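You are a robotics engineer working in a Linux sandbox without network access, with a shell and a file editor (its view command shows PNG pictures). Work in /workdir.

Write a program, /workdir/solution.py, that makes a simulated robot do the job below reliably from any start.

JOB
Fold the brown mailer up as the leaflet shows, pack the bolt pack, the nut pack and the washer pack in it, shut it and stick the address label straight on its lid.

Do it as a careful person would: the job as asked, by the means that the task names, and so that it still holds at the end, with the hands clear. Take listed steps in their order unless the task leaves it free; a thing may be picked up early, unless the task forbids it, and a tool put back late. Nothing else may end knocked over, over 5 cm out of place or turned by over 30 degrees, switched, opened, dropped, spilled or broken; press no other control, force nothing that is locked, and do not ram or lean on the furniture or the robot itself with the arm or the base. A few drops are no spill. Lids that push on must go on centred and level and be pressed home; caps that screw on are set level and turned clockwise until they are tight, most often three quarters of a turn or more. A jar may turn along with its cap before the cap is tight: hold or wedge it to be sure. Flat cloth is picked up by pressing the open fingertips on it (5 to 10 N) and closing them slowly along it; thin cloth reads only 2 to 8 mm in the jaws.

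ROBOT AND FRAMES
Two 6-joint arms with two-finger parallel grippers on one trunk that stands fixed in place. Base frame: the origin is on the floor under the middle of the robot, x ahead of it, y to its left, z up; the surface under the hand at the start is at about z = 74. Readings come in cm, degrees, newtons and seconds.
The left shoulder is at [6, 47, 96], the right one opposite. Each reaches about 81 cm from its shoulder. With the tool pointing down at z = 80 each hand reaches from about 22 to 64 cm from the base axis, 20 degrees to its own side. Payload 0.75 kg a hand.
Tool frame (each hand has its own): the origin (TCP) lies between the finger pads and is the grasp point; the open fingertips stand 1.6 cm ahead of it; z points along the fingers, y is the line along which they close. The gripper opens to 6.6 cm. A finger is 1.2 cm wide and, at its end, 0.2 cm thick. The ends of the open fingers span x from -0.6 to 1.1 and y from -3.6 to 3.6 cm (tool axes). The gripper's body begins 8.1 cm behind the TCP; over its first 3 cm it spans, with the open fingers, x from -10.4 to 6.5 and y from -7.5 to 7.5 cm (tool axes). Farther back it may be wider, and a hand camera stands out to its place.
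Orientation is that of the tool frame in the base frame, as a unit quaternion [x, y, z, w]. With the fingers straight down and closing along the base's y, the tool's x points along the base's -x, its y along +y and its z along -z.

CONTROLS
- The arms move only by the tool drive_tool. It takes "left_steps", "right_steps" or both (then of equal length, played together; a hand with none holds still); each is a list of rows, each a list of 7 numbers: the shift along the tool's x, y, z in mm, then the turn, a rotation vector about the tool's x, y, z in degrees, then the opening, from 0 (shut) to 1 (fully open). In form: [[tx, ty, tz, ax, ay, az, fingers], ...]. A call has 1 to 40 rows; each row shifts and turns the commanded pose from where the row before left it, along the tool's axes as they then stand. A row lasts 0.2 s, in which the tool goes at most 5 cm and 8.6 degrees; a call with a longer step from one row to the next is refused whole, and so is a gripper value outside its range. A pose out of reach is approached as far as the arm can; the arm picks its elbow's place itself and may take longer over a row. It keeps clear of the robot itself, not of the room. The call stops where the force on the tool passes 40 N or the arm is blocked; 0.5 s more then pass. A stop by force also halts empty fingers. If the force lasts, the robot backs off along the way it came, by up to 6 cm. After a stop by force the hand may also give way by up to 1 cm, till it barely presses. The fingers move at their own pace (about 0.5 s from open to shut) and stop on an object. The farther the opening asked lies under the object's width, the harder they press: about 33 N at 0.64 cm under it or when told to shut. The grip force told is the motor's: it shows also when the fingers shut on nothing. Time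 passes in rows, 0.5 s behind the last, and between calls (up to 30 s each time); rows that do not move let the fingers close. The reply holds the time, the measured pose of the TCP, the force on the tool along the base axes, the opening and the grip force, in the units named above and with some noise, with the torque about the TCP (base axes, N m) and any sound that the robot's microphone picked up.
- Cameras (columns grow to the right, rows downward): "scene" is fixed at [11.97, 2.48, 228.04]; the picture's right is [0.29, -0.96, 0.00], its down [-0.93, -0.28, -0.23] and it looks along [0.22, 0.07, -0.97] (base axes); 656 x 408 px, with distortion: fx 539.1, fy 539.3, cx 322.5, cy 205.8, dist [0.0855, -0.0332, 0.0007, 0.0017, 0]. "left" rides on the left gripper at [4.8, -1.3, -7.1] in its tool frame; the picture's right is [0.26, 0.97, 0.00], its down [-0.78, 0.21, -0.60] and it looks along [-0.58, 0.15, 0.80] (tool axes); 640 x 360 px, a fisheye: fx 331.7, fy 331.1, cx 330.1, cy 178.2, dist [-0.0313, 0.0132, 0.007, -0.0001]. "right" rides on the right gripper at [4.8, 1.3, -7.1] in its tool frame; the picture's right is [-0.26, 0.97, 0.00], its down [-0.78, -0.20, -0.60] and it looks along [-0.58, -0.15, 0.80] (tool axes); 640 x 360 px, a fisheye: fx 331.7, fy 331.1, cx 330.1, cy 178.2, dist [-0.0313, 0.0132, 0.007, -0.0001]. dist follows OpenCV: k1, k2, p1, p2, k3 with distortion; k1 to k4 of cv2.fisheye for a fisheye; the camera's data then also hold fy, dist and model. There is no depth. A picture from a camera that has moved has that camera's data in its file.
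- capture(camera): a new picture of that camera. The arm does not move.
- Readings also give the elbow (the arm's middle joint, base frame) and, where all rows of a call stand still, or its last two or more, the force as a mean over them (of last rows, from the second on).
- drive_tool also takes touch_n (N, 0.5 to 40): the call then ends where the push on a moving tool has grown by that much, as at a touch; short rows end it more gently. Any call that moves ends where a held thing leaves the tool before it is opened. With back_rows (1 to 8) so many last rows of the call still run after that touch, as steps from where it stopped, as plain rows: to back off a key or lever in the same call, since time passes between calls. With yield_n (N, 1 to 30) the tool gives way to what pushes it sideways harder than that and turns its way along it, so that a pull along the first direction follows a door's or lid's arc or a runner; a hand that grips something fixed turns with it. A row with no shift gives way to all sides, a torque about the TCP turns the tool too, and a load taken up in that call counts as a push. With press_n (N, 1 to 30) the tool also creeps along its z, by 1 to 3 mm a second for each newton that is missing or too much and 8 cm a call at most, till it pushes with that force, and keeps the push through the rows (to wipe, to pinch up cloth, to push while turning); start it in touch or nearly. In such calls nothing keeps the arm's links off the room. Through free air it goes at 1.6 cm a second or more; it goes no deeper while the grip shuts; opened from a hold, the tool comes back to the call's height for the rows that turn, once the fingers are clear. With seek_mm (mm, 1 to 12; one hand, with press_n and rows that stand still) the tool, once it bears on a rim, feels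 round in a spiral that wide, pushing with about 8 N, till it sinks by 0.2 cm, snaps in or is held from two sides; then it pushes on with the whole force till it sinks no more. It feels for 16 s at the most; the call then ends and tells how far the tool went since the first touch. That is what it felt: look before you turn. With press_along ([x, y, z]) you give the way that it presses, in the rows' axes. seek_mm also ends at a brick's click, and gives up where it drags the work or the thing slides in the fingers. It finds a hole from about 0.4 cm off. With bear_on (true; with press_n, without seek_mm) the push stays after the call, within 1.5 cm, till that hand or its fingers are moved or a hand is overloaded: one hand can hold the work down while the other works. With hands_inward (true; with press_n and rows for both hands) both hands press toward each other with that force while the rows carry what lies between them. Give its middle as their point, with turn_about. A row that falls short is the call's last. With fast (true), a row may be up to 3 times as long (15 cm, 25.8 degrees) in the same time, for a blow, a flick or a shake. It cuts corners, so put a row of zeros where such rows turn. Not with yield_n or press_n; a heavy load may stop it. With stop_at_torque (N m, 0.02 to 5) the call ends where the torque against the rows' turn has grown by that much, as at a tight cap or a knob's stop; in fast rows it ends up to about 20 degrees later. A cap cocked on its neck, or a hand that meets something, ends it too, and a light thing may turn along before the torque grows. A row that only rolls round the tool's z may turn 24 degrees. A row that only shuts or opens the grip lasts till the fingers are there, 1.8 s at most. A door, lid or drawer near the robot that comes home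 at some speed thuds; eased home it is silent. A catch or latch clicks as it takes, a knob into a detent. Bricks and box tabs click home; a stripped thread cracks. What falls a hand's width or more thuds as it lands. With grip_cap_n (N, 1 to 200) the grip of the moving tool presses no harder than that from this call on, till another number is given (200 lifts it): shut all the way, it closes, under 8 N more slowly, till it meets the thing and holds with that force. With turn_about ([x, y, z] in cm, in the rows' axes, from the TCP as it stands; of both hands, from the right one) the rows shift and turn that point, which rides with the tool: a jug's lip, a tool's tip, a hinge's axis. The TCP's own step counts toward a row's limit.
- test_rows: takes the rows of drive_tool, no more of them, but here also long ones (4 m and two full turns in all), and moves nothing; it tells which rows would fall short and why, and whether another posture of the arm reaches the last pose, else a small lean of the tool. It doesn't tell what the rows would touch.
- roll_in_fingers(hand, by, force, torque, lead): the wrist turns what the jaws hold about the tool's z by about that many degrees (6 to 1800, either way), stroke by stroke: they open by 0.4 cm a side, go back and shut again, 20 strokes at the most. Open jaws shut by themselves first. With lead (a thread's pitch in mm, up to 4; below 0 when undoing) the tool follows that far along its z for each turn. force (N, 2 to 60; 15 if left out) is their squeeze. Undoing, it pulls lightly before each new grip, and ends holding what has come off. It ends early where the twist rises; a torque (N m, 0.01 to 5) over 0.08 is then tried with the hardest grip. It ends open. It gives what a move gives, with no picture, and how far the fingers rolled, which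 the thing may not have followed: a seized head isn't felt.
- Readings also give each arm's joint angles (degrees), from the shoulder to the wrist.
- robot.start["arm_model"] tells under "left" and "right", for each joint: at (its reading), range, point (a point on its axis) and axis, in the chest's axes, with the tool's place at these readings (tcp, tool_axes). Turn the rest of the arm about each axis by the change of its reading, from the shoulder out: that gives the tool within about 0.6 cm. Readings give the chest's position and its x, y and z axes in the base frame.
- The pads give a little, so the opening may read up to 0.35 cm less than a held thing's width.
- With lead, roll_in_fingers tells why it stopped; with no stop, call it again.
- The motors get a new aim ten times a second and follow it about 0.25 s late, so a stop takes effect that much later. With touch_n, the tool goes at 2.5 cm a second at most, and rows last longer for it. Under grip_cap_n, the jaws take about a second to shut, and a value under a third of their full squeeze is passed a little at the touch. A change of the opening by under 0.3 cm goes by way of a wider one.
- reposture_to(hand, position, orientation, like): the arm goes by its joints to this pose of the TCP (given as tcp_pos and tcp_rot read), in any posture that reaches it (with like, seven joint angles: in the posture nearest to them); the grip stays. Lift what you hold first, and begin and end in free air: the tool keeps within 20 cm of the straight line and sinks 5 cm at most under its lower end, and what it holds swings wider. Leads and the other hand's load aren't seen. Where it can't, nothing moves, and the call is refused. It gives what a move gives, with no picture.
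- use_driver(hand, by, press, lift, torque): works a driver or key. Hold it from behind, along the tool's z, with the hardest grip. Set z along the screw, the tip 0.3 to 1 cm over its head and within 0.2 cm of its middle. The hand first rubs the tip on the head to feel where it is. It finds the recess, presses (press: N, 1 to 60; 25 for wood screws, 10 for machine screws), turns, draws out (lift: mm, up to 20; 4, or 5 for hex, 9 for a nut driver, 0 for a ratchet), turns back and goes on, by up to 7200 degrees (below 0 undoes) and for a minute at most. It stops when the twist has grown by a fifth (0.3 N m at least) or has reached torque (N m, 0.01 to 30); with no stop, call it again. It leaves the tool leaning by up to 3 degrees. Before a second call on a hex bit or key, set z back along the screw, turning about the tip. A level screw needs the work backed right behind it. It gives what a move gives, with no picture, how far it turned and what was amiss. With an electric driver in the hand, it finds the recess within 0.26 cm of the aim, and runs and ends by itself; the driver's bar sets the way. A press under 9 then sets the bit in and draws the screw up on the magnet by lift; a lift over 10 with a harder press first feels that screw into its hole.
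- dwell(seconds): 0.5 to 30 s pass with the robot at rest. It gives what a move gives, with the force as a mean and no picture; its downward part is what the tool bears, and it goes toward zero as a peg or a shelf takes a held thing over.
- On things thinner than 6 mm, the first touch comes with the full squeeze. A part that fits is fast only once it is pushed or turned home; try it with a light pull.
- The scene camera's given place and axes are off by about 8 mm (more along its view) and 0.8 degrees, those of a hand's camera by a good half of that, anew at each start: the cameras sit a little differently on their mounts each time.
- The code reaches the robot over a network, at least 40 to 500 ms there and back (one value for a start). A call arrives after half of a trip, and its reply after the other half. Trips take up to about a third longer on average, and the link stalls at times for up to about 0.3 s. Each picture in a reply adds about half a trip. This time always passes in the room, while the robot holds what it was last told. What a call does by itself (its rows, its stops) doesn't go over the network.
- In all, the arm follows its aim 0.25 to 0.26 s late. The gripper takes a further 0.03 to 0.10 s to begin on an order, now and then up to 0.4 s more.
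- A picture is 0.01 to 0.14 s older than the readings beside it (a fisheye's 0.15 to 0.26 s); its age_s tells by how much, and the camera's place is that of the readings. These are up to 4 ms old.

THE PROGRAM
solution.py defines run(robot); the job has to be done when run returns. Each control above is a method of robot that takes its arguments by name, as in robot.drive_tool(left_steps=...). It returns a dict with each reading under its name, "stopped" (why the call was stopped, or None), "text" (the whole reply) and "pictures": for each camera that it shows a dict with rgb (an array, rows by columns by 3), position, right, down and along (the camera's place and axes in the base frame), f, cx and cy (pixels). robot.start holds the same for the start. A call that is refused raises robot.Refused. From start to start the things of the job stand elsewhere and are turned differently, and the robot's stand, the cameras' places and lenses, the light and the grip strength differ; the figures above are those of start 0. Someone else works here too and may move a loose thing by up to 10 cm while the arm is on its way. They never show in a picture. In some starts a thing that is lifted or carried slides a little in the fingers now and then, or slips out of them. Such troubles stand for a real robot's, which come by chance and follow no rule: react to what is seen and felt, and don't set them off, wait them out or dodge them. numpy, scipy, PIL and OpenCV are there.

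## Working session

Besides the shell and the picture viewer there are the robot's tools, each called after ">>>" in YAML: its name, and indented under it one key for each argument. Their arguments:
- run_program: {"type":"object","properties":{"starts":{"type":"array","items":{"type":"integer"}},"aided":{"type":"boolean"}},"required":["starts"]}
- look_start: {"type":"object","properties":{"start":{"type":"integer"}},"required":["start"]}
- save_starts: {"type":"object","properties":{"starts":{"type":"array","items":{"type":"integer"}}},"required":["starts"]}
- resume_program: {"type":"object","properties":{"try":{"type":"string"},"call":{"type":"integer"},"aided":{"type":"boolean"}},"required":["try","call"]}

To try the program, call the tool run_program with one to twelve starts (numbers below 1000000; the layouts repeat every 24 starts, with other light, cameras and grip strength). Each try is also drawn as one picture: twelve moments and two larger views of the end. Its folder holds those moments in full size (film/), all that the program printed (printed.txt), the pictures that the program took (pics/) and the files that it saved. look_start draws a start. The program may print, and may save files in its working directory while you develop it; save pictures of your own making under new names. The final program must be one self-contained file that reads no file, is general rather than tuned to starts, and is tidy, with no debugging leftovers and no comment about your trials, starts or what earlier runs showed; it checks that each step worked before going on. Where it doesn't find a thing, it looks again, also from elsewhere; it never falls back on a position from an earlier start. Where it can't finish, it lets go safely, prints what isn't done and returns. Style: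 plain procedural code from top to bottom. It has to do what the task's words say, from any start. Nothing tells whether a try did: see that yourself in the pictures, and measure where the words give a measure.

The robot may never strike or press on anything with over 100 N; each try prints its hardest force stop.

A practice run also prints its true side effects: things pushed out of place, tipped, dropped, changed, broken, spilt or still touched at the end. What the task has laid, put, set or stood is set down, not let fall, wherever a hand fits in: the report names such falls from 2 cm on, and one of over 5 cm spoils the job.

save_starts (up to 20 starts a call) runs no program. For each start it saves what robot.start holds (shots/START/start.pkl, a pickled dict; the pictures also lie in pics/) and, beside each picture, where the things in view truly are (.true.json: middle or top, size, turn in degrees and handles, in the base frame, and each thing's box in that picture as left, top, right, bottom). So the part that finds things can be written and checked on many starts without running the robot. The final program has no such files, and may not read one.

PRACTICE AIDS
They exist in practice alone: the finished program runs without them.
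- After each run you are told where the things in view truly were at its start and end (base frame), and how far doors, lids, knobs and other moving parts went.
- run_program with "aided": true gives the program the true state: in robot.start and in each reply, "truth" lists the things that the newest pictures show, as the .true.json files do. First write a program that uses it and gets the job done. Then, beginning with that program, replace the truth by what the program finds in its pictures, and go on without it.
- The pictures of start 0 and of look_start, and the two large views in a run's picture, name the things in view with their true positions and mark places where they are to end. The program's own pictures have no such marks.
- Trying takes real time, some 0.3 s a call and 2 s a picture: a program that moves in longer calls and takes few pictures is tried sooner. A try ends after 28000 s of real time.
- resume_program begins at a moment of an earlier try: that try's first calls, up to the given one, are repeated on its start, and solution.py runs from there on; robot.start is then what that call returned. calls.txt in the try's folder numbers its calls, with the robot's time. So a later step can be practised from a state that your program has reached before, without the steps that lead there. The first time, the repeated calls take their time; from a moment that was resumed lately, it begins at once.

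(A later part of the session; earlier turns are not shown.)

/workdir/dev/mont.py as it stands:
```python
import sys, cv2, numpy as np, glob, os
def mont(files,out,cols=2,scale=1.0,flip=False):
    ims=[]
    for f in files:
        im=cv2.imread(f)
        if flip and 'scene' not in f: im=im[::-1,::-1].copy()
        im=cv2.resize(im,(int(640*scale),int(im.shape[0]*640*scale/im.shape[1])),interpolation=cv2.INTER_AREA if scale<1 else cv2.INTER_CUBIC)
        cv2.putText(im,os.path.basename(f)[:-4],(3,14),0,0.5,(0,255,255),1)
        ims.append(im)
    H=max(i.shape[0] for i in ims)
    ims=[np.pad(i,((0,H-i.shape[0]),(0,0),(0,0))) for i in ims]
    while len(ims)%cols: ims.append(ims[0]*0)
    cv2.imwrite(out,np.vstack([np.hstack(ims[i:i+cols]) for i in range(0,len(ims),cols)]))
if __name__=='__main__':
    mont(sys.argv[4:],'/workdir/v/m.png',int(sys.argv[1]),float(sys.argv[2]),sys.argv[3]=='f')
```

>>> run_program:
  starts: [9,33]
  aided: true

```text
start 9: the program ran to its end; ended at 49 s after 41 calls; force stops 0; side effects: none; picture: runs/004_start9/film.png
truly, at the start (base frame, cm): brown mailer middle [35.3, -9.4, 74.1], turned -79.0 degrees; bolt pack middle [49.6, 14.9, 75.0], turned 52.0 degrees; brown mailer inside top [35.7, -9.3, 74.3], turned -79.0 degrees; nut pack middle [39.8, 17.0, 74.9], turned -108.0 degrees; washer pack middle [52.6, 25.6, 74.9], turned -7.0 degrees; address label middle [45.0, -28.2, 81.5], turned -118.0 degrees; brown mailer front wall middle [27.8, -10.8, 74.1], turned to 0.0 degrees (shut 90.0, open 0.0); brown mailer right outer wall middle [37.3, -20.3, 74.1], turned to -0.0 degrees (shut 90.0, open 0.0); brown mailer right front ear middle [29.8, -21.1, 74.1], turned to -0.0 degrees (shut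 90.0, open 0.0); brown mailer back wall middle [42.9, -8.0, 74.1], turned to -0.0 degrees (shut 90.0, open 0.0); brown mailer right wall top middle [37.9, -23.1, 74.1], turned to -0.0 degrees (shut 90.0, open 0.0); brown mailer right back ear middle [44.6, -18.3, 74.1], turned to 0.0 degrees (shut 90.0, open 0.0); brown mailer right inner wall middle [38.4, -25.8, 74.1], turned to 0.0 degrees (shut 90.0, open 0.0); brown mailer left outer wall middle [33.3, 1.5, 74.1], turned to -0.0 degrees (shut 90.0, open 0.0); brown mailer left front ear middle [26.0, -0.5, 74.1], turned to -0.0 degrees (shut 90.0, open 0.0); brown mailer left back ear middle [40.8, 2.3, 74.1], turned to 0.0 degrees (shut 90.0, open 0.0)
truly, at the end (base frame, cm): brown mailer middle [35.3, -9.4, 74.1], turned -79.0 degrees; bolt pack middle [49.6, 14.9, 75.0], turned 52.0 degrees; brown mailer inside top [35.7, -9.3, 74.3], turned -79.0 degrees; nut pack middle [39.8, 17.0, 74.9], turned -108.0 degrees; washer pack middle [52.6, 25.6, 74.9], turned -7.0 degrees; address label middle [45.0, -28.2, 81.5], turned -118.0 degrees; brown mailer front wall middle [27.8, -10.8, 74.1], turned to 0.0 degrees (shut 90.0, open 0.0); brown mailer right front ear middle [29.8, -21.1, 74.1], turned to -0.0 degrees (shut 90.0, open 0.0); brown mailer right outer wall middle [37.3, -20.3, 74.1], turned to -0.0 degrees (shut 90.0, open 0.0); brown mailer left front ear middle [26.0, -0.5, 74.1], turned to -0.0 degrees (shut 90.0, open 0.0); brown mailer right wall top middle [37.9, -23.1, 74.1], turned to -0.0 degrees (shut 90.0, open 0.0); brown mailer back wall middle [42.9, -8.0, 74.1], turned to -0.0 degrees (shut 90.0, open 0.0); brown mailer left outer wall middle [33.3, 1.5, 74.1], turned to -0.0 degrees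 (shut 90.0, open 0.0); brown mailer right inner wall middle [38.4, -25.8, 74.1], turned to 0.0 degrees (shut 90.0, open 0.0); brown mailer right back ear middle [44.6, -18.3, 74.1], turned to 0.0 degrees (shut 90.0, open 0.0); brown mailer left wall top middle [32.8, 4.3, 74.1], turned to -0.0 degrees (shut 90.0, open 0.0)
truly, parts that move: brown mailer front wall turns from 90 (shut) to 0 (open) degrees: 0 at the start, 0 to 0 on the way, 0 at the end; brown mailer right outer wall turns from 90 (shut) to 0 (open) degrees: -0 at the start, -0 to -0 on the way, -0 at the end; brown mailer right front ear turns from 90 (shut) to 0 (open) degrees: -0 at the start, -0 to -0 on the way, -0 at the end; brown mailer back wall turns from 90 (shut) to 0 (open) degrees: -0 at the start, -0 to -0 on the way, -0 at the end; brown mailer right wall top turns from 90 (shut) to 0 (open) degrees: -0 at the start, -0 to -0 on the way, -0 at the end; brown mailer right back ear turns from 90 (shut) to 0 (open) degrees: 0 at the start, 0 to 0 on the way, 0 at the end; brown mailer right inner wall turns from 90 (shut) to 0 (open) degrees: 0 at the start, 0 to 0 on the way, 0 at the end; brown mailer left outer wall turns from 90 (shut) to 0 (open) degrees: -0 at the start, -0 to -0 on the way, -0 at the end
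.34 93.29] err [-0.45  0.09  0.24] [0.34 0.06 0.02] F [-5.8, 3.2, 2.1] None t 20.1
right goal [38. -9. 90.] err [-5.93 -9.92  7.54] [ 3.9   8.44 -0.08] F [4.8, 4.4, 0.2] None t 23.2
right goal [38. -9. 90.] err [-5.96 -9.94  7.55] [ 3.89  8.6  -0.08] F [0.3, 0.2, -1.1] None t 24.5
right goal [38. -9. 90.] err [-5.96 -9.93  7.57] [ 3.9   8.6  -1.15] F [1.6, 1.3, -1.1] None t 27.6
left goal [ 35.  30. 100.] err [-0.2  -0.31  0.03] [-0.46  0.23 -0.57] F [-7.0, 3.5, -2.5] None t 31.3
right goal [36. -9. 80.] err [-7.15 -9.05  8.81] [ 4.59  7.69 -0.34] F [1.5, -0.1, 3.0] None t 32.7
right goal [36. -9. 77.] err [-7.4  -8.93  8.78] [ 4.59  7.68 -1.03] F [1.0, -0.1, 4.0] None t 33.7
right goal [36.  -9.  76.5] err [-7.5  -8.94  8.85] [ 4.59  7.68 -0.92] F [1.1, 0.4, 4.4] None t 34.7
right goal [36. -9. 76.] err [-7.5  -8.85  8.85] [ 4.59  7.8  -1.03] F [0.0, -0.1, 2.5] None t 35.6
right goal [36.  -9.  75.5] err [-7.6  -8.74  8.8 ] [ 4.59  7.8  -0.92] F [1.3, -0.3, 3.6] None t 36.6
right goal [36. -9. 75.] err [-7.64 -8.74  8.83] [ 4.59  7.68 -0.92] F [1.1, -0.2, 4.2] None t 37.6
right goal [36.  -9.  74.5] err [-7.73 -8.73  8.85] [ 4.59  7.68 -0.92] F [0.9, 0.3, 4.0] None t 38.6
right goal [36. -9. 74.] err [-7.92 -8.69  8.84] [ 4.59  7.68 -0.92] F [1.5, 0.3, 4.1] None t 39.6
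right goal [36.  -9.  73.5] err [-7.91 -8.68  8.88] [ 4.47  7.8  -0.8 ] F [0.2, -0.1, 3.2] None t 40.6
right goal [36. -9. 73.] err [-7.95 -8.62  8.84] [ 4.59  7.68 -0.92] F [1.8, 0.8, 4.0] None t 41.5
{'name': 'brown mailer', 'centre': [35.3, -9.4, 74.1], 'size': [17.1, 10.3, 0.3], 'yaw': -79.0, 'tilt': 0, 'foot_top_z': [74.0, 74.3]}
right goal [36. -8. 73.] err [-8.3  -9.02  8.63] [ 4.24  8.03 -0.46] F [-4.4, -7.2, 2.9] None t 42.5
[35.3, -9.4, 74.1] -79.0
right goal [36. -7. 73.] err [-8.28 -9.    8.64] [ 4.24  8.14 -0.46] F [-3.7, -6.3, 1.0] None t 43.5
[35.3, -9.4, 74.1] -79.0
right goal [36. -6. 73.] err [-8.23 -8.87  8.75] [ 4.24  8.14 -0.57] F [-4.1, -6.4, 1.0] None t 44.5
[35.3, -9.4, 74.1] -79.0
right goal [36. -5. 73.] err [-8.27 -8.84  8.81] [ 4.24  8.14 -0.46] F [-4.0, -7.4, 1.4] None t 45.5
[35.3, -9.4, 74.1] -79.0
right goal [36. -4. 73.] err [-8.19 -8.9   8.96] [ 4.24  8.14 -0.57] F [-4.3, -6.4, 1.8] None t 46.5
[35.3, -9.4, 74.1] -79.0
right goal [36. -3. 73.] err [-8.26 -8.82  9.01] [ 4.13  8.14 -0.46] F [-5.6, -8.2, 1.3] None t 47.5
[35.3, -9.4, 74.1] -79.0
right goal [36. -3. 80.] err [-7.71 -9.2   7.98] [3.1  8.94 0.  ] F [0.1, 0.0, -6.2] None t 48.7
1798013884.4435163

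start 33: the program ran to its end; ended at 53 s after 41 calls; force stops 0; side effects: none; picture: runs/004_start33/film.png
truly, at the start (base frame, cm): brown mailer middle [35.3, -9.4, 74.1], turned -79.0 degrees; bolt pack middle [49.6, 14.9, 75.0], turned 52.0 degrees; brown mailer inside top [35.7, -9.3, 74.3], turned -79.0 degrees; nut pack middle [39.8, 17.0, 74.9], turned -108.0 degrees; washer pack middle [52.6, 25.6, 74.9], turned -7.0 degrees; address label middle [45.0, -28.2, 81.5], turned -118.0 degrees; brown mailer right outer wall middle [37.3, -20.3, 74.1], turned to -0.0 degrees (shut 90.0, open 0.0); brown mailer right wall top middle [37.9, -23.1, 74.1], turned to -0.0 degrees (shut 90.0, open 0.0); brown mailer right back ear middle [44.6, -18.3, 74.1], turned to 0.0 degrees (shut 90.0, open 0.0); brown mailer right inner wall middle [38.4, -25.8, 74.1], turned to 0.0 degrees (shut 90.0, open 0.0); brown mailer right front ear middle [29.8, -21.1, 74.1], turned to -0.0 degrees (shut 90.0, open 0.0); label feeder middle [48.9, -30.3, 77.7], turned -118.0 degrees; brown mailer back wall middle [42.9, -8.0, 74.1], turned to -0.0 degrees (shut 90.0, open 0.0); brown mailer front wall middle [27.8, -10.8, 74.1], turned to 0.0 degrees (shut 90.0, open 0.0); brown mailer right lid wing middle [52.0, -15.7, 74.1], turned to 0.0 degrees (shut 90.0, open 0.0); brown mailer lid middle [50.2, -6.6, 74.1], turned to -0.0 degrees (shut 90.0, open 0.0)
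truly, at the end (base frame, cm): brown mailer middle [35.3, -9.4, 74.1], turned -79.0 degrees; bolt pack middle [49.6, 14.9, 75.0], turned 52.0 degrees; brown mailer inside top [35.7, -9.3, 74.3], turned -79.0 degrees; nut pack middle [39.8, 17.0, 74.9], turned -108.0 degrees; washer pack middle [52.6, 25.6, 74.9], turned -7.0 degrees; address label middle [45.0, -28.2, 81.5], turned -118.0 degrees; brown mailer front wall middle [27.8, -10.8, 74.1], turned to 0.0 degrees (shut 90.0, open 0.0); brown mailer left front ear middle [26.0, -0.5, 74.1], turned to -0.0 degrees (shut 90.0, open 0.0); brown mailer left outer wall middle [33.3, 1.5, 74.1], turned to -0.0 degrees (shut 90.0, open 0.0); brown mailer back wall middle [42.9, -8.0, 74.1], turned to -0.0 degrees (shut 90.0, open 0.0); brown mailer right front ear middle [29.8, -21.1, 74.1], turned to -0.0 degrees (shut 90.0, open 0.0); brown mailer right outer wall middle [37.3, -20.3, 74.1], turned to -0.0 degrees (shut 90.0, open 0.0); brown mailer left wall top middle [32.8, 4.3, 74.1], turned to -0.0 degrees (shut 90.0, open 0.0); brown mailer left back ear middle [40.8, 2.3, 74.1], turned to 0.0 degrees (shut 90.0, open 0.0); brown mailer right wall top middle [37.9, -23.1, 74.1], turned to -0.0 degrees (shut 90.0, open 0.0); brown mailer right back ear middle [44.6, -18.3, 74.1], turned to 0.0 degrees (shut 90.0, open 0.0)
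truly, parts that move: brown mailer right outer wall turns from 90 (shut) to 0 (open) degrees: -0 at the start, -0 to -0 on the way, -0 at the end; brown mailer right wall top turns from 90 (shut) to 0 (open) degrees: -0 at the start, -0 to -0 on the way, -0 at the end; brown mailer right back ear turns from 90 (shut) to 0 (open) degrees: 0 at the start, 0 to 0 on the way, 0 at the end; brown mailer right inner wall turns from 90 (shut) to 0 (open) degrees: 0 at the start, 0 to 0 on the way, 0 at the end; brown mailer right front ear turns from 90 (shut) to 0 (open) degrees: -0 at the start, -0 to -0 on the way, -0 at the end; brown mailer back wall turns from 90 (shut) to 0 (open) degrees: -0 at the start, -0 to -0 on the way, -0 at the end; brown mailer front wall turns from 90 (shut) to 0 (open) degrees: 0 at the start, 0 to 0 on the way, 0 at the end; brown mailer right lid wing turns from 90 (shut) to 0 (open) degrees: 0 at the start, 0 to 0 on the way, 0 at the end
3.29] err [-0.33 -0.09  0.03] [0.26 0.22 0.12] F [-6.0, 3.5, 1.3] None t 21.9
right goal [38. -9. 90.] err [-4.63 -7.14  5.43] [ 7.95  2.43 -3.33] F [5.1, 5.4, -0.1] None t 25.2
right goal [38. -9. 90.] err [-4.65 -7.1   5.41] [ 8.2   2.52 -3.98] F [4.5, 3.9, -2.1] None t 26.7
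right goal [38. -9. 90.] err [-4.69 -7.19  5.44] [ 7.91  2.52 -4.47] F [3.6, 3.5, -2.5] None t 30.0
left goal [ 35.  30. 100.] err [-0.39 -0.26 -0.1 ] [-0.34  0.11 -0.57] F [-5.6, 2.9, -2.8] None t 33.9
right goal [36. -9. 80.] err [-4.55 -5.5   6.6 ] [ 8.6   1.49 -3.67] F [0.2, 1.0, 2.7] None t 35.4
right goal [36. -9. 77.] err [-4.67 -5.    6.65] [ 8.6   1.49 -3.9 ] F [1.0, 0.0, 3.4] None t 36.5
right goal [36.  -9.  76.5] err [-4.75 -4.95  6.69] [ 8.6   1.49 -3.9 ] F [0.2, 0.7, 3.0] None t 37.5
right goal [36. -9. 76.] err [-4.72 -4.89  6.65] [ 8.49  1.49 -4.01] F [0.7, 0.9, 3.6] None t 38.6
right goal [36.  -9.  75.5] err [-4.69 -4.82  6.74] [ 8.49  1.49 -4.13] F [0.2, 1.2, 4.1] None t 39.7
right goal [36. -9. 75.] err [-4.69 -4.77  6.59] [ 8.61  1.61 -4.25] F [-0.2, -0.2, 3.4] None t 40.7
right goal [36.  -9.  74.5] err [-4.71 -4.68  6.72] [ 8.84  1.61 -4.25] F [-1.0, -1.0, 3.7] None t 41.8
right goal [36. -9. 74.] err [-4.63 -4.57  6.75] [ 8.95  1.49 -4.25] F [1.1, -0.6, 4.4] None t 42.9
right goal [36.  -9.  73.5] err [-4.73 -4.58  6.58] [ 8.72  1.72 -4.36] F [-1.0, -1.2, 4.0] None t 43.9
right goal [36. -9. 73.] err [-4.71 -4.48  6.49] [ 8.84  1.61 -4.36] F [0.7, -1.8, 3.7] None t 45.0
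{'name': 'brown mailer', 'centre': [35.3, -9.4, 74.1], 'size': [17.1, 10.3, 0.3], 'yaw': -79.0, 'tilt': 0, 'foot_top_z': [74.0, 74.3]}
right goal [36. -8. 73.] err [-5.08 -4.65  6.36] [ 8.49  1.95 -3.9 ] F [-4.2, -5.9, 1.8] None t 46.0
[35.3, -9.4, 74.1] -79.0
right goal [36. -7. 73.] err [-4.85 -4.7   6.59] [ 8.49  1.95 -3.9 ] F [-3.6, -7.6, 1.5] None t 47.1
[35.3, -9.4, 74.1] -79.0
right goal [36. -6. 73.] err [-4.8  -4.82  6.74] [ 8.49  1.95 -3.9 ] F [-4.1, -8.1, 2.1] None t 48.2
[35.3, -9.4, 74.1] -79.0
right goal [36. -5. 73.] err [-4.58 -4.83  6.75] [ 8.49  1.95 -3.9 ] F [-4.3, -7.2, 2.0] None t 49.2
[35.3, -9.4, 74.1] -79.0
right goal [36. -4. 73.] err [-4.56 -4.82  6.94] [ 8.49  1.95 -3.9 ] F [-4.5, -8.4, 1.0] None t 50.4
[35.3, -9.4, 74.1] -79.0
right goal [36. -3. 73.] err [-4.48 -4.86  7.07] [ 8.49  1.95 -3.9 ] F [-4.5, -7.6, 1.4] None t 51.5
[35.3, -9.4, 74.1] -79.0
right goal [36. -3. 80.] err [-5.19 -5.85  5.86] [ 7.34  2.75 -3.44] F [0.2, 0.3, -5.3] None t 52.8
1798013888.897515
```

```bash
cd /workdir; head -14 runs/004_start9/printed.txt; cd runs/004_start9/pics; python3 ../../../dev/mont.py 2 1 f $(ls *.png | grep -v 000_)
```

```text
/workdir/runs/004_start9 True 2 1798013800.1184068
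left goal [ 35.  30. 100.] err [-0.16 -0.14 -0.07] [0.   0.34 0.46] F [6.8, -5.4, 1.5] None t 1.8
right goal [ 36.  -8. 100.] err [-0.07 -0.41  0.14] [-0.11  0.11  0.11] F [-7.1, -10.7, -3.6] None t 3.0
right goal [56.92 -4.32 91.83] err [-4.61 -0.69  1.94] [ 0.09  3.95 -3.74] F [-6.7, -6.0, 0.1] None t 5.0
right goal [57.29  4.97 87.32] err [ -5.28 -10.27   4.58] [ 1.82  9.66 -0.39] F [-6.6, -7.1, -3.3] None t 5.9
right goal [ 57.29 -12.03  87.32] err [-5.05 -9.83  4.14] [ 3.17  8.65 -0.57] F [10.4, 7.2, -0.2] None t 7.9
right goal [33.5  -9.03 99.35] err [ -2.66 -10.8    7.77] [ 2.73  8.51 -0.43] F [5.1, 2.8, -1.5] None t 10.6
right goal [33.73 -1.68 84.44] err [-4.62 -9.84  9.24] [ 3.22  7.08 -0.33] F [-0.1, 0.1, 3.4] None t 12.7
right goal [50.96 -6.03 86.39] err [-5.41 -8.41  6.02] [ 6.7   4.92 -1.75] F [-26.3, -12.1, -10.6] None t 14.7
right goal [38. -9. 90.] err [-5.8  -9.6   7.89] [ 4.48  8.61 -0.34] F [6.9, 6.1, 1.6] None t 16.5
left goal [38.03 13.34 93.29] err [-0.45  0.09  0.24] [0.34 0.06 0.02] F [-5.8, 3.2, 2.1] None t 20.1
right goal [38. -9. 90.] err [-5.93 -9.92  7.54] [ 3.9   8.44 -0.08] F [4.8, 4.4, 0.2] None t 23.2
right goal [38. -9. 90.] err [-5.96 -9.94  7.55] [ 3.89  8.6  -0.08] F [0.3, 0.2, -1.1] None t 24.5
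right goal [38. -9. 90.] err [-5.96 -9.93  7.57] [ 3.9   8.6  -1.15] F [1.6, 1.3, -1.1] None t 27.6
```

View /workdir/v/m.png

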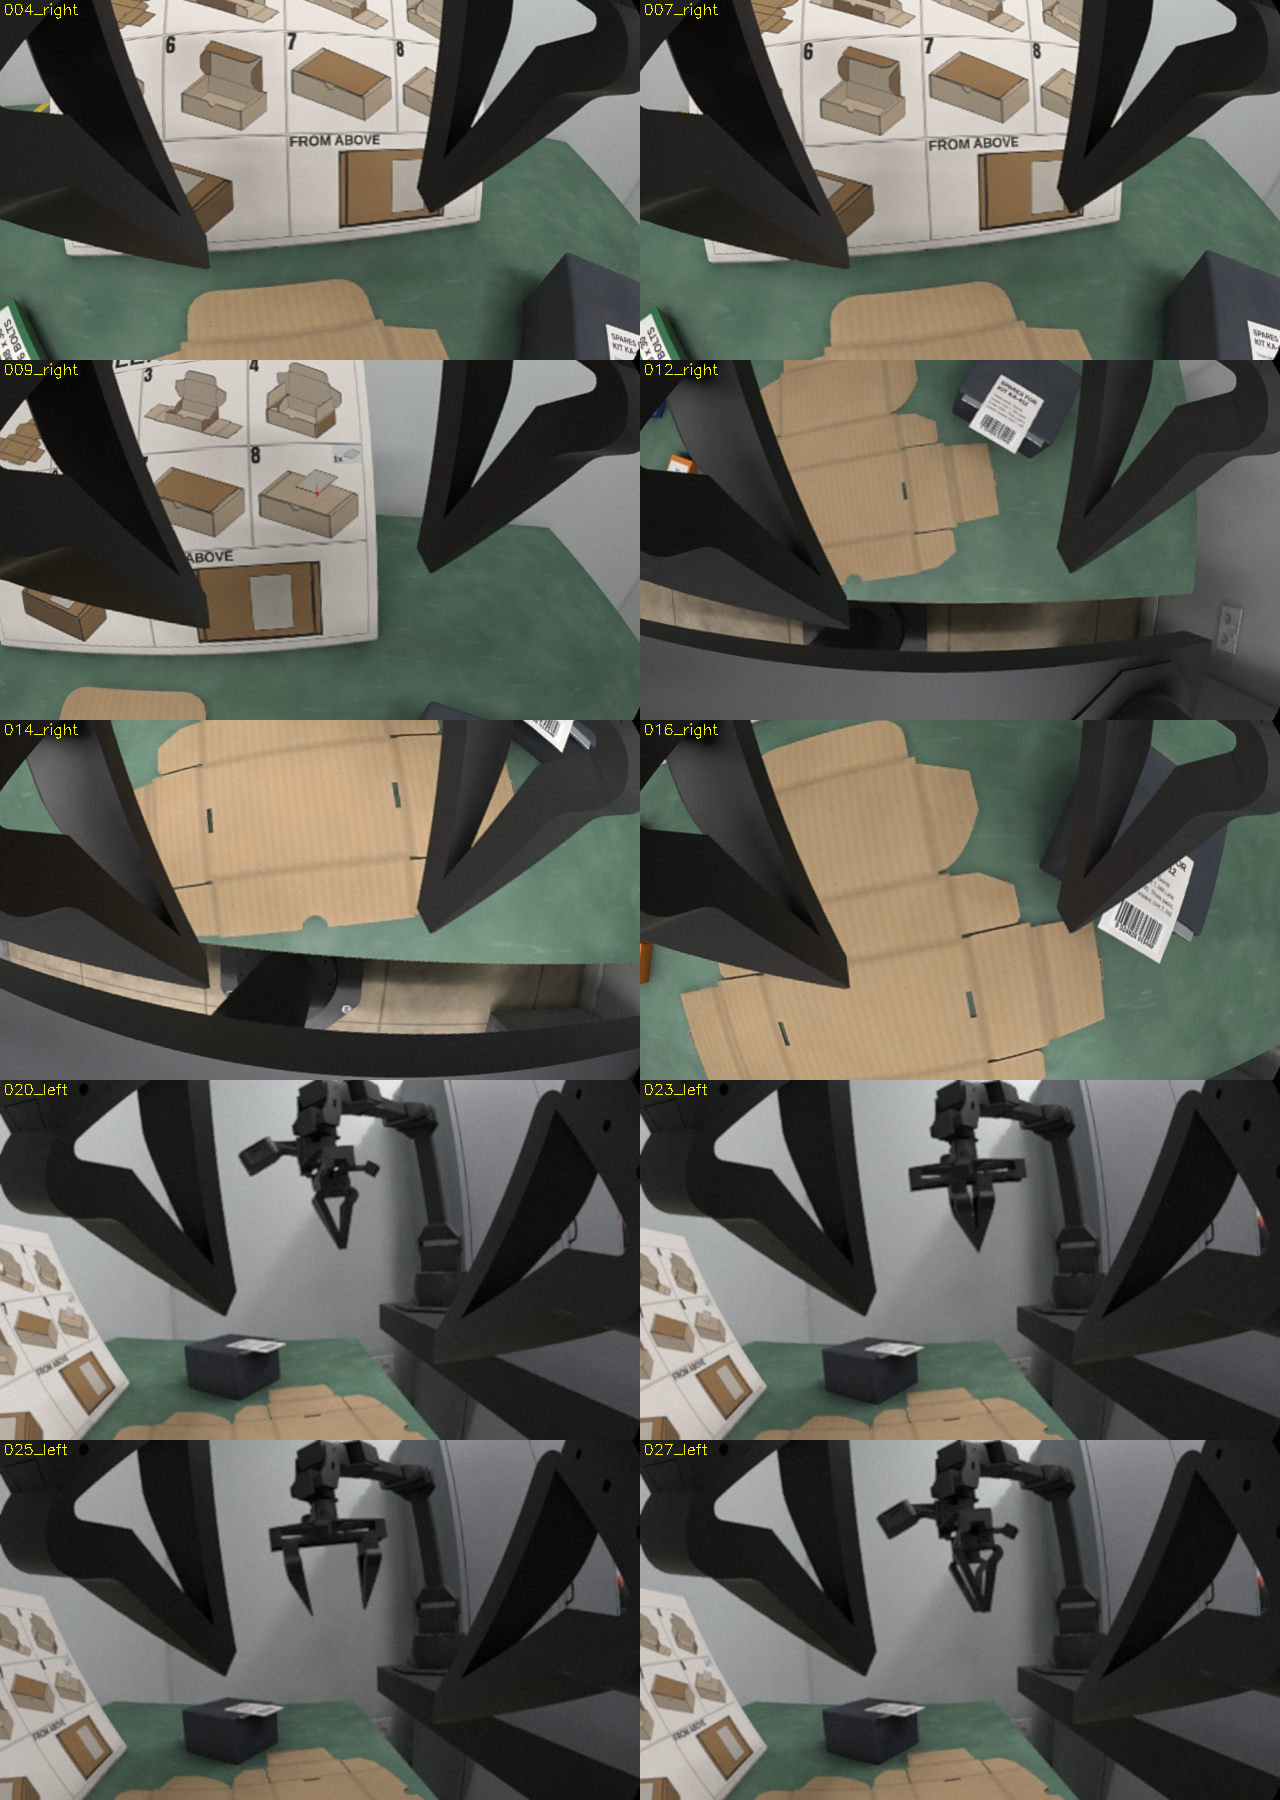

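```bash
cd /workdir; cat > dev/kin.py <<'E'
import numpy as np
from scipy.spatial.transform import Rotation as Rot
SIDE={'left':1,'right':-1}
def chain(model,q,chest=np.array([0,0,96.])):
    """joint points, axes and tool pose for the joint readings q"""
    R=np.eye(3); t=np.zeros(3); pts=[];axs=[]
    for i in (0,1,3,4,5,6):
        a=np.array(model['axis'][i]); a=a/np.linalg.norm(a); p=np.array(model['point'][i])
        pts.append(R@p+t+chest); axs.append(R@a)
        Ri=Rot.from_rotvec(a*np.radians(q[i]-model['at'][i])).as_matrix()
        t=R@(p-Ri@p)+t; R=R@Ri
    return np.array(pts),np.array(axs),R@np.array(model['tcp'])+t+chest,R@np.array(model['tool_axes']).T
def jac(model,q):
    pts,axs,p,R=chain(model,q)
    return np.vstack([np.cross(axs,p-pts).T/100,axs.T])
E
cat > dev/lib0.py <<'E'
import numpy as np, cv2, pickle, time, sys
from scipy.spatial.transform import Rotation as Rot
np.set_printoptions(precision=2, suppress=True, linewidth=200)
def unit(v):
    v=np.asarray(v,float); return v/np.linalg.norm(v)
def frame(z,y):
    z=unit(z); y=np.asarray(y,float); y=unit(y-z*(y@z)); return np.column_stack([np.cross(y,z),y,z])
def rot(ax,deg): return Rot.from_rotvec(unit(ax)*np.radians(deg)).as_matrix()
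def pose(r,h):
    return np.array(r[h+'_tcp_pos'],float), Rot.from_quat(r[h+'_tcp_rot']).as_matrix()
def rows(p0,R0,p1,R1,g,step=3.0,ang=8.0,n=None):
    rv=Rot.from_matrix(R0.T@R1).as_rotvec()
    if n is None: n=max(1,int(np.ceil(max(np.linalg.norm(p1-p0)/step,np.degrees(np.linalg.norm(rv))/ang))))
    out=[];R=R0
    for i in range(n):
        out.append([*(R.T@(p1-p0)/n*10),*np.degrees(rv/n),g]); R=R@Rot.from_rotvec(rv/n).as_matrix()
    return [[float(x) for x in r] for r in out]
class G: pass
def init(robot,state=None):
    G.robot=robot; G.r=robot.start; G.cmd={h:pose(G.r,h) for h in('left','right')}; G.g={h:min(1,G.r[h+'_finger_gap']/6.6) for h in('left','right')}
    G.log=[('start',{},robot.start,dict(G.cmd))]; G.n=0
    if state:
        G.n,G.cmd,G.g=pickle.load(open(state,'rb'))
def check(name):
    pickle.dump((G.n,G.cmd,G.g),open(name+'.ck','wb')); print('CHECK',name,G.n)
def call(name,**k):
    r=getattr(G.robot,name)(**k); G.n+=1
    G.log.append((name,k,r,None))
    if name=='capture': G.r['truth']=r.get('truth')
    elif name!='test_rows':
        G.r=r
        extra=[l for l in r['text'].split('\n') if not l.startswith(('clock','left','right','chest'))]
        if extra: print('   >>',extra)
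    return r
def save(): pickle.dump(G.log,open('log.pkl','wb'))
def reach(h,p,R):
    return np.linalg.norm(p-20*R[:,2]-[6,47 if h=='left' else -47,96])
def go(h,p,R=None,g=None,step=3.0,ang=8.0,n=None,v=True,**k):
    p0,R0=G.cmd[h]; p=np.array(p,float)
    if R is None: R=R0
    if g is None: g=G.g[h]
    G.g[h]=g
    if reach(h,p,R)>59.5: print('!! far',h,p,reach(h,p,R))
    rs=rows(p0,R0,p,R,g,step,ang,n)
    for i in range(0,len(rs),40):
        r=call('drive_tool',**{h+'_steps':rs[i:i+40]},**k)
        if r['stopped']: break
    p1,R1=pose(r,h)
    G.cmd[h]=(p,R) if not r['stopped'] else (p1,R1)
    G.log[-1]=G.log[-1][:3]+(dict(G.cmd),)
    if v: print(G.n,h[0],'goal',p,'err',p1-p,np.degrees(Rot.from_matrix(R1@R.T).as_rotvec()).round(1),'F',r[h+'_ft_force'],r['stopped'] or '','t',r['clock'])
    return r
def cap(c): return call('capture',camera=c)['pictures'][c]
def camgo(h,eye,target,up,**k):
    s=1 if h=='right' else -1
    pc=np.array([4.8,1.3*s,-7.1]); Rc=Rot.from_matrix(np.column_stack([[-.26*s,.97,0],[-.78,-.2*s,-.6],[-.58,-.15*s,.8]])).as_matrix()
    W=frame(np.array(target,float)-eye,up); R=W@Rc.T
    return go(h,np.array(eye)-R@pc,R,**k)
def thing(n):
    for t in G.r['truth']:
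        if t['name']==n: return t
def angles():
    return {''.join(w[0] for w in t['name'][13:].split()):t['now'] for t in G.r['truth'] if 'now' in t}
def mailer():
    t=thing('brown mailer'); return np.array(t['centre']),t['yaw'],t['tilt']
DOWN=frame([0,0,-1],[0,1,0])
def run(robot):
    try: main(robot)
    finally: save()
E
cat > dev/e3.py <<'E'
def main(robot):
    init(robot)
    go('left',[35,30,100],DOWN)
    go('right',[36,-12,100],DOWN)
    go('right',[38,-9,90],DOWN,0)
    camgo('left',[38,10,91],[38,-9,95],[0,0,1]); cap('left')
    go('right',[38,-9,90],frame([0,0,-1],[1,0,0]),0); cap('left')
    go('right',[38,-9,90],None,1); cap('left')
    go('left',[35,30,100],DOWN)
    go('right',[36,-9,90],DOWN,1)
    for e,t in (([33,-12,100],[37,-12,74]),([33,-18,92],[36,-20,74]),([42,-12,97],[50,-10,74]),([31,-10,92],[30,-12,74])):
        camgo('right',e,t,[1,0,0]); cap('right')
    cap('scene')
    go('right',[35.3,-9.4,80],DOWN,1)
    check('a')
    for z in np.arange(77,73.4,-0.5):
        go('right',[35.3,-9.4,z],n=2)
    print(mailer())
    for y in np.arange(-8,-2.9,1):
        go('right',[35.3,y,73.5],n=2); print(mailer())
    for a in (-8,-16,-24):
        go('right',[35.3,y,73.5],rot([0,0,1],a)@DOWN,n=2); print(mailer())
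    go('right',[36,-3,80]); print(mailer())
    go('right',[36,-5,80],DOWN)
    r=go('right',[36,-5,73],touch_n=4); print(r['text'])
    r=go('right',G.cmd['right'][0],n=5,press_n=8); print(r['text'])
    r=go('right',G.cmd['right'][0]+[3,-3,0],n=8,press_n=8); print(mailer())
    r=go('right',G.cmd['right'][0],n=2)
    r=go('right',G.cmd['right'][0]+[0,0,5],n=4)
E
cat dev/lib0.py dev/e3.py > solution.py
```

```text
(no output)
```

>>> run_program:
  starts: [9]
  aided: true

```text
start 9: the program ran to its end; ended at 56 s after 45 calls; force stops 0; side effects: none; picture: runs/005_start9/film.png
truly, at the start (base frame, cm): brown mailer middle [35.3, -9.4, 74.1], turned -79.0 degrees; bolt pack middle [49.6, 14.9, 75.0], turned 52.0 degrees; brown mailer inside top [35.7, -9.3, 74.3], turned -79.0 degrees; nut pack middle [39.8, 17.0, 74.9], turned -108.0 degrees; washer pack middle [52.6, 25.6, 74.9], turned -7.0 degrees; address label middle [45.0, -28.2, 81.5], turned -118.0 degrees; brown mailer front wall middle [27.8, -10.8, 74.1], turned to 0.0 degrees (shut 90.0, open 0.0); brown mailer right outer wall middle [37.3, -20.3, 74.1], turned to -0.0 degrees (shut 90.0, open 0.0); brown mailer right front ear middle [29.8, -21.1, 74.1], turned to -0.0 degrees (shut 90.0, open 0.0); brown mailer back wall middle [42.9, -8.0, 74.1], turned to -0.0 degrees (shut 90.0, open 0.0); brown mailer right wall top middle [37.9, -23.1, 74.1], turned to -0.0 degrees (shut 90.0, open 0.0); brown mailer right back ear middle [44.6, -18.3, 74.1], turned to 0.0 degrees (shut 90.0, open 0.0); brown mailer right inner wall middle [38.4, -25.8, 74.1], turned to 0.0 degrees (shut 90.0, open 0.0); brown mailer left outer wall middle [33.3, 1.5, 74.1], turned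 to -0.0 degrees (shut 90.0, open 0.0); brown mailer left front ear middle [26.0, -0.5, 74.1], turned to -0.0 degrees (shut 90.0, open 0.0); brown mailer left back ear middle [40.8, 2.3, 74.1], turned to 0.0 degrees (shut 90.0, open 0.0)
truly, at the end (base frame, cm): brown mailer middle [38.9, -4.6, 74.2], turned -80.0 degrees; bolt pack middle [49.6, 14.9, 75.0], turned 52.0 degrees; brown mailer inside top [39.3, -4.6, 74.3], turned -80.0 degrees; nut pack middle [40.5, 19.2, 74.9], turned -110.0 degrees; washer pack middle [52.6, 25.6, 74.9], turned -7.0 degrees; address label middle [45.0, -28.2, 81.5], turned -118.0 degrees; brown mailer right outer wall middle [40.9, -15.6, 74.2], turned to 0.0 degrees (shut 90.0, open 0.0); brown mailer front wall middle [31.4, -6.0, 74.2], turned to 0.4 degrees (shut 90.0, open 0.0); brown mailer back wall middle [46.4, -3.3, 74.2], turned to -0.0 degrees (shut 90.0, open 0.0); brown mailer right front ear middle [33.4, -16.3, 74.2], turned to 0.1 degrees (shut 90.0, open 0.0); brown mailer right wall top middle [41.4, -18.3, 74.2], turned to -0.0 degrees (shut 90.0, open 0.0); brown mailer right back ear middle [48.1, -13.6, 74.2], turned to 0.1 degrees (shut 90.0, open 0.0); brown mailer right inner wall middle [41.9, -21.1, 74.2], turned to 0.1 degrees (shut 90.0, open 0.0); brown mailer left outer wall middle [36.9, 6.3, 74.2], turned to 0.2 degrees (shut 90.0, open 0.0); brown mailer left front ear middle [29.6, 4.3, 74.2], turned to 0.0 degrees (shut 90.0, open 0.0); brown mailer left back ear middle [44.4, 7.0, 74.2], turned to 0.1 degrees (shut 90.0, open 0.0)
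truly, parts that move: brown mailer front wall turns from 90 (shut) to 0 (open) degrees: 0 at the start, 0 to 0.4 on the way, 0.4 at the end; brown mailer right outer wall turns from 90 (shut) to 0 (open) degrees: -0 at the start, -0 to 0.3 on the way, 0 at the end; brown mailer right front ear turns from 90 (shut) to 0 (open) degrees: -0 at the start, -0 to 0.1 on the way, 0.1 at the end; brown mailer back wall turns from 90 (shut) to 0 (open) degrees: -0 at the start, -0 to 0.2 on the way, -0 at the end; brown mailer right wall top turns from 90 (shut) to 0 (open) degrees: -0 at the start, -0.1 to -0 on the way, -0 at the end; brown mailer right back ear turns from 90 (shut) to 0 (open) degrees: 0 at the start, 0 to 0.1 on the way, 0.1 at the end; brown mailer right inner wall turns from 90 (shut) to 0 (open) degrees: 0 at the start, 0 to 0.1 on the way, 0.1 at the end; brown mailer left outer wall turns from 90 (shut) to 0 (open) degrees: -0 at the start, -0 to 1.3 on the way, 0.2 at the end
n the row's line, as far along as the tool got"]
41 r goal [36. -5. 73.] err [-0.22  0.28  3.66] [-0.2  0.  -0.2] F [-0.6, -2.6, -0.7] stopped in row 2 (right hand): the force on the tool changed by as much as was asked; the commanded pose now lies on the row's line, as far along as the tool got t 49.6
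clock: 49.6
left_tcp_pos: [34.91, 29.79, 100.17]
left_tcp_rot: [0.003, 1.0, -0.005, -0.001]
left_ft_force: [-0.8, 0.9, -0.9]
left_moment: [-0.03, 0.02, 0.0]
left_finger_gap: 6.6
left_gripper_force: 0.1
left_joint angles: [30.4, -3.3, 0.0, 105.1, 0.6, 78.0, 30.0]
left_elbow: [9.69, 44.9, 126.31]
right_tcp_pos: [35.78, -4.72, 76.66]
right_tcp_rot: [0.002, 1.0, -0.002, 0.0]
right_ft_force: [-0.6, -2.6, -0.7]
right_moment: [0.13, -0.02, 0.01]
right_finger_gap: 6.6
right_gripper_force: 0.2
right_joint angles: [54.9, 47.2, 0.0, 73.7, -0.2, 59.4, 55.2]
right_elbow: [21.0, -25.7, 111.99]
right joints allow a turn about the tool's z of: [120.0, -230.0]
chest position: [-0.01, -0.03, 96.01]
chest axes: [[1.0, 0.0, 0.0], [0.0, 1.0, 0.0], [0.0, 0.0, 1.0]]
stopped in row 2 (right hand): the force on the tool changed by as much as was asked; the commanded pose now lies on the row's line, as far along as the tool got
42 r goal [35.78 -4.72 76.66] err [ 0.25  0.4  -0.12] [ 0.8 -0.7  0.1] F [-4.9, -6.9, 7.6]  t 51.2
clock: 51.2
left_tcp_pos: [34.91, 29.79, 100.17]
left_tcp_rot: [0.003, 1.0, -0.005, -0.001]
left_ft_force: [-0.1, -0.1, 0.5]
left_mean force: [-0.02, -0.06, -0.04]
left_moment: [-0.02, 0.02, -0.01]
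left_finger_gap: 6.6
left_gripper_force: 0.1
left_joint angles: [30.4, -3.3, 0.0, 105.1, 0.6, 78.0, 30.0]
left_elbow: [9.69, 44.9, 126.31]
right_tcp_pos: [36.03, -4.32, 76.54]
right_tcp_rot: [0.001, 1.0, 0.005, 0.006]
right_ft_force: [-4.9, -6.9, 7.6]
right_mean force: [-3.71, -5.04, 4.56]
right_moment: [-0.12, 0.11, 0.0]
right_finger_gap: 6.56
right_gripper_force: 0.0
right_joint angles: [55.0, 47.5, 0.0, 73.4, -0.2, 58.2, 55.2]
right_elbow: [21.01, -25.61, 111.9]
right joints allow a turn about the tool's z of: [120.0, -230.0]
chest position: [-0.02, -0.04, 96.01]
chest axes: [[1.0, 0.0, 0.0002], [0.0, 1.0, 0.0001], [-0.0002, -0.0001, 1.0]]
43 r goal [38.78 -7.72 76.66] err [-1.23  2.6  -0.17] [ 2.3 -1.   1.9] F [0.0, 11.4, 9.5]  t 53.4
(array([38.4, -3.6, 74.1]), -82.0, 0)
44 r goal [38.78 -7.72 76.66] err [-1.21  2.58 -0.17] [ 2.3 -1.   1.9] F [-1.9, 7.7, 8.7]  t 54.4
45 r goal [38.78 -7.72 81.66] err [-0.3  -0.05 -2.68] [-0.6  0.5 -0.1] F [1.9, 2.9, -5.0]  t 55.8
```

```bash
cd /workdir; head -58 runs/005_start9/printed.txt | cut -c1-150; cd runs/005_start9/pics; ls *.png; python3 ../../../dev/mont.py 2 1 f $(ls *.png | grep -v 000_)
```

```text
1 l goal [ 35.  30. 100.] err [-0.17 -0.13 -0.08] [0.  0.3 0.5] F [6.8, -5.4, 1.5]  t 1.8
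2 r goal [ 36. -12. 100.] err [-0.37 -0.03  0.27] [-0.2  0.2  0. ] F [-7.8, -8.3, -3.2]  t 2.8
3 r goal [38. -9. 90.] err [ 0.   -0.12  0.36] [0.2 0.  0.1] F [-3.4, -4.5, 1.2]  t 4.2
4 l goal [38.03  1.47 92.53] err [-0.16  0.19  0.28] [0.5 0.2 0.2] F [-5.4, 4.5, 2.7]  t 7.8
6 r goal [38. -9. 90.] err [ 0.04 -0.02  0.13] [0.2 0.  0.4] F [-4.4, -6.0, 0.4]  t 11.1
8 r goal [38. -9. 90.] err [0.12 0.02 0.1 ] [ 0.2 -0.2  0.2] F [2.5, 1.6, 1.1]  t 12.4
10 l goal [ 35.  30. 100.] err [-0.27 -0.22  0.04] [-0.6  0.2 -0.5] F [-7.0, 3.9, -2.8]  t 16.3
11 r goal [36. -9. 90.] err [ 0.3  -0.05 -0.7 ] [-0.8  0.6 -0.9] F [8.5, 10.2, -1.7]  t 19.3
12 r goal [ 34.06 -12.03  91.4 ] err [-0.24  0.1   0.17] [-0.2 -0.5  0. ] F [-9.0, -7.4, -0.9]  t 20.7
14 r goal [ 34.15 -18.98  83.47] err [-0.05  0.37  0.29] [ 0.4 -0.1  0.1] F [5.1, 5.0, -1.4]  t 22.2
16 r goal [ 44.59 -11.32  88.75] err [-0.35  0.15 -0.07] [-0.  -0.1  0.7] F [-13.5, -8.8, -0.5]  t 23.9
18 r goal [ 30.26 -10.99  83.42] err [ 0.49  0.03 -0.37] [ 0.2 -0.2 -0. ] F [7.0, 6.6, -2.7]  t 25.8
21 r goal [35.3 -9.4 80. ] err [ 0.12 -0.08 -0.84] [-0.5  0.9  0. ] F [7.6, 9.0, -4.5]  t 27.8
CHECK a 21
22 r goal [35.3 -9.4 77. ] err [0.49 0.33 0.6 ] [ 0.8 -0.3  0. ] F [1.2, 0.5, 3.0]  t 28.8
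23 r goal [35.3 -9.4 76.5] err [0.44 0.32 0.65] [ 0.8 -0.3  0. ] F [1.6, 0.6, 3.4]  t 29.8
24 r goal [35.3 -9.4 76. ] err [0.35 0.2  0.53] [ 0.7 -0.2  0. ] F [-0.6, -1.7, 4.0]  t 30.8
25 r goal [35.3 -9.4 75.5] err [0.36 0.23 0.99] [ 0.8 -0.3  0. ] F [-2.7, -4.0, 8.4]  t 31.8
26 r goal [35.3 -9.4 75. ] err [0.39 0.28 1.48] [ 0.9 -0.3  0. ] F [-6.2, -8.4, 16.4]  t 32.8
27 r goal [35.3 -9.4 74.5] err [0.5  0.5  1.95] [ 1.1 -0.8  0.2] F [-8.0, -12.3, 23.1]  t 33.8
28 r goal [35.3 -9.4 74. ] err [0.66 0.71 2.44] [ 1.5 -1.1  0.2] F [-7.7, -11.1, 27.6]  t 34.7
29 r goal [35.3 -9.4 73.5] err [0.83 0.9  2.93] [ 1.9 -1.5  0.2] F [-8.9, -13.2, 31.2]  t 35.7
(array([35.7, -8.7, 74.1]), -80.0, 0)
30 r goal [35.3 -8.  73.5] err [1.32 0.49 2.91] [ 2.2 -1.9 -0.1] F [-7.8, -16.2, 29.0]  t 36.7
(array([36.2, -7.8, 74.1]), -80.0, 0)
31 r goal [35.3 -7.  73.5] err [1.57 0.23 2.94] [ 1.9 -1.8 -0.3] F [-8.2, -16.0, 27.4]  t 37.7
(array([36.5, -7. , 74.1]), -81.0, 0)
32 r goal [35.3 -6.  73.5] err [1.77 0.12 2.92] [ 2.1 -1.9 -0.7] F [-7.3, -16.5, 27.5]  t 38.7
(array([36.7, -6.2, 74.1]), -81.0, 0)
33 r goal [35.3 -5.  73.5] err [1.99 0.09 2.93] [ 2.1 -2.1 -0.8] F [-6.9, -15.9, 27.0]  t 39.7
(array([36.9, -5.2, 74.1]), -82.0, 0)
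34 r goal [35.3 -4.  73.5] err [2.09 0.05 2.96] [ 2.1 -2.1 -0.9] F [-6.8, -16.2, 25.9]  t 40.7
(array([37. , -4.3, 74.1]), -82.0, 0)
35 r goal [35.3 -3.  73.5] err [2.22 0.03 2.95] [ 2.1 -2.2 -1. ] F [-5.9, -16.8, 25.4]  t 41.7
(array([37.2, -3.4, 74.1]), -82.0, 0)
36 r goal [35.3 -3.  73.5] err [1.87 0.33 2.9 ] [ 1.9 -1.9 -0.5] F [-5.2, -13.8, 25.1]  t 42.6
(array([37.2, -3. , 74.1]), -83.0, 0)
37 r goal [35.3 -3.  73.5] err [1.54 0.61 2.87] [ 2.1 -1.8 -0.2] F [-6.8, -14.5, 24.5]  t 43.6
(array([37.3, -2.7, 74.1]), -83.0, 0)
38 r goal [35.3 -3.  73.5] err [1.17 0.85 2.83] [ 2.  -1.8  0.1] F [-6.1, -11.8, 22.4]  t 44.6
(array([37.4, -2.6, 74.1]), -83.0, 0)
39 r goal [36. -3. 80.] err [-0.31 -0.24 -1.26] [-1.4  0.8 -0.1] F [0.4, 0.8, -5.5]  t 45.8
(array([37.1, -3.1, 74.1]), -83.0, 0)
40 r goal [36. -5. 80.] err [-0.33  0.15 -0.96] [-0.9  0.5 -0.3] F [6.7, 11.0, -3.9]  t 47.2
   >> ["stopped in row 2 (right hand): the force on the tool changed by as much as was asked; the commanded pose now lies on the row's line, as far al
41 r goal [36. -5. 73.] err [-0.22  0.28  3.66] [-0.2  0.  -0.2] F [-0.6, -2.6, -0.7] stopped in row 2 (right hand): the force on the tool changed by 
clock: 49.6
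left_tcp_pos: [34.91, 29.79, 100.17]
left_tcp_rot: [0.003, 1.0, -0.005, -0.001]
left_ft_force: [-0.8, 0.9, -0.9]
left_moment: [-0.03, 0.02, 0.0]
left_finger_gap: 6.6
left_gripper_force: 0.1
left_joint angles: [30.4, -3.3, 0.0, 105.1, 0.6, 78.0, 30.0]
left_elbow: [9.69, 44.9, 126.31]
right_tcp_pos: [35.78, -4.72, 76.66]
right_tcp_rot: [0.002, 1.0, -0.002, 0.0]
right_ft_force: [-0.6, -2.6, -0.7]
000_left.png
000_right.png
000_scene.png
006_left.png
008_left.png
010_left.png
015_right.png
018_right.png
020_right.png
022_right.png
023_scene.png
```

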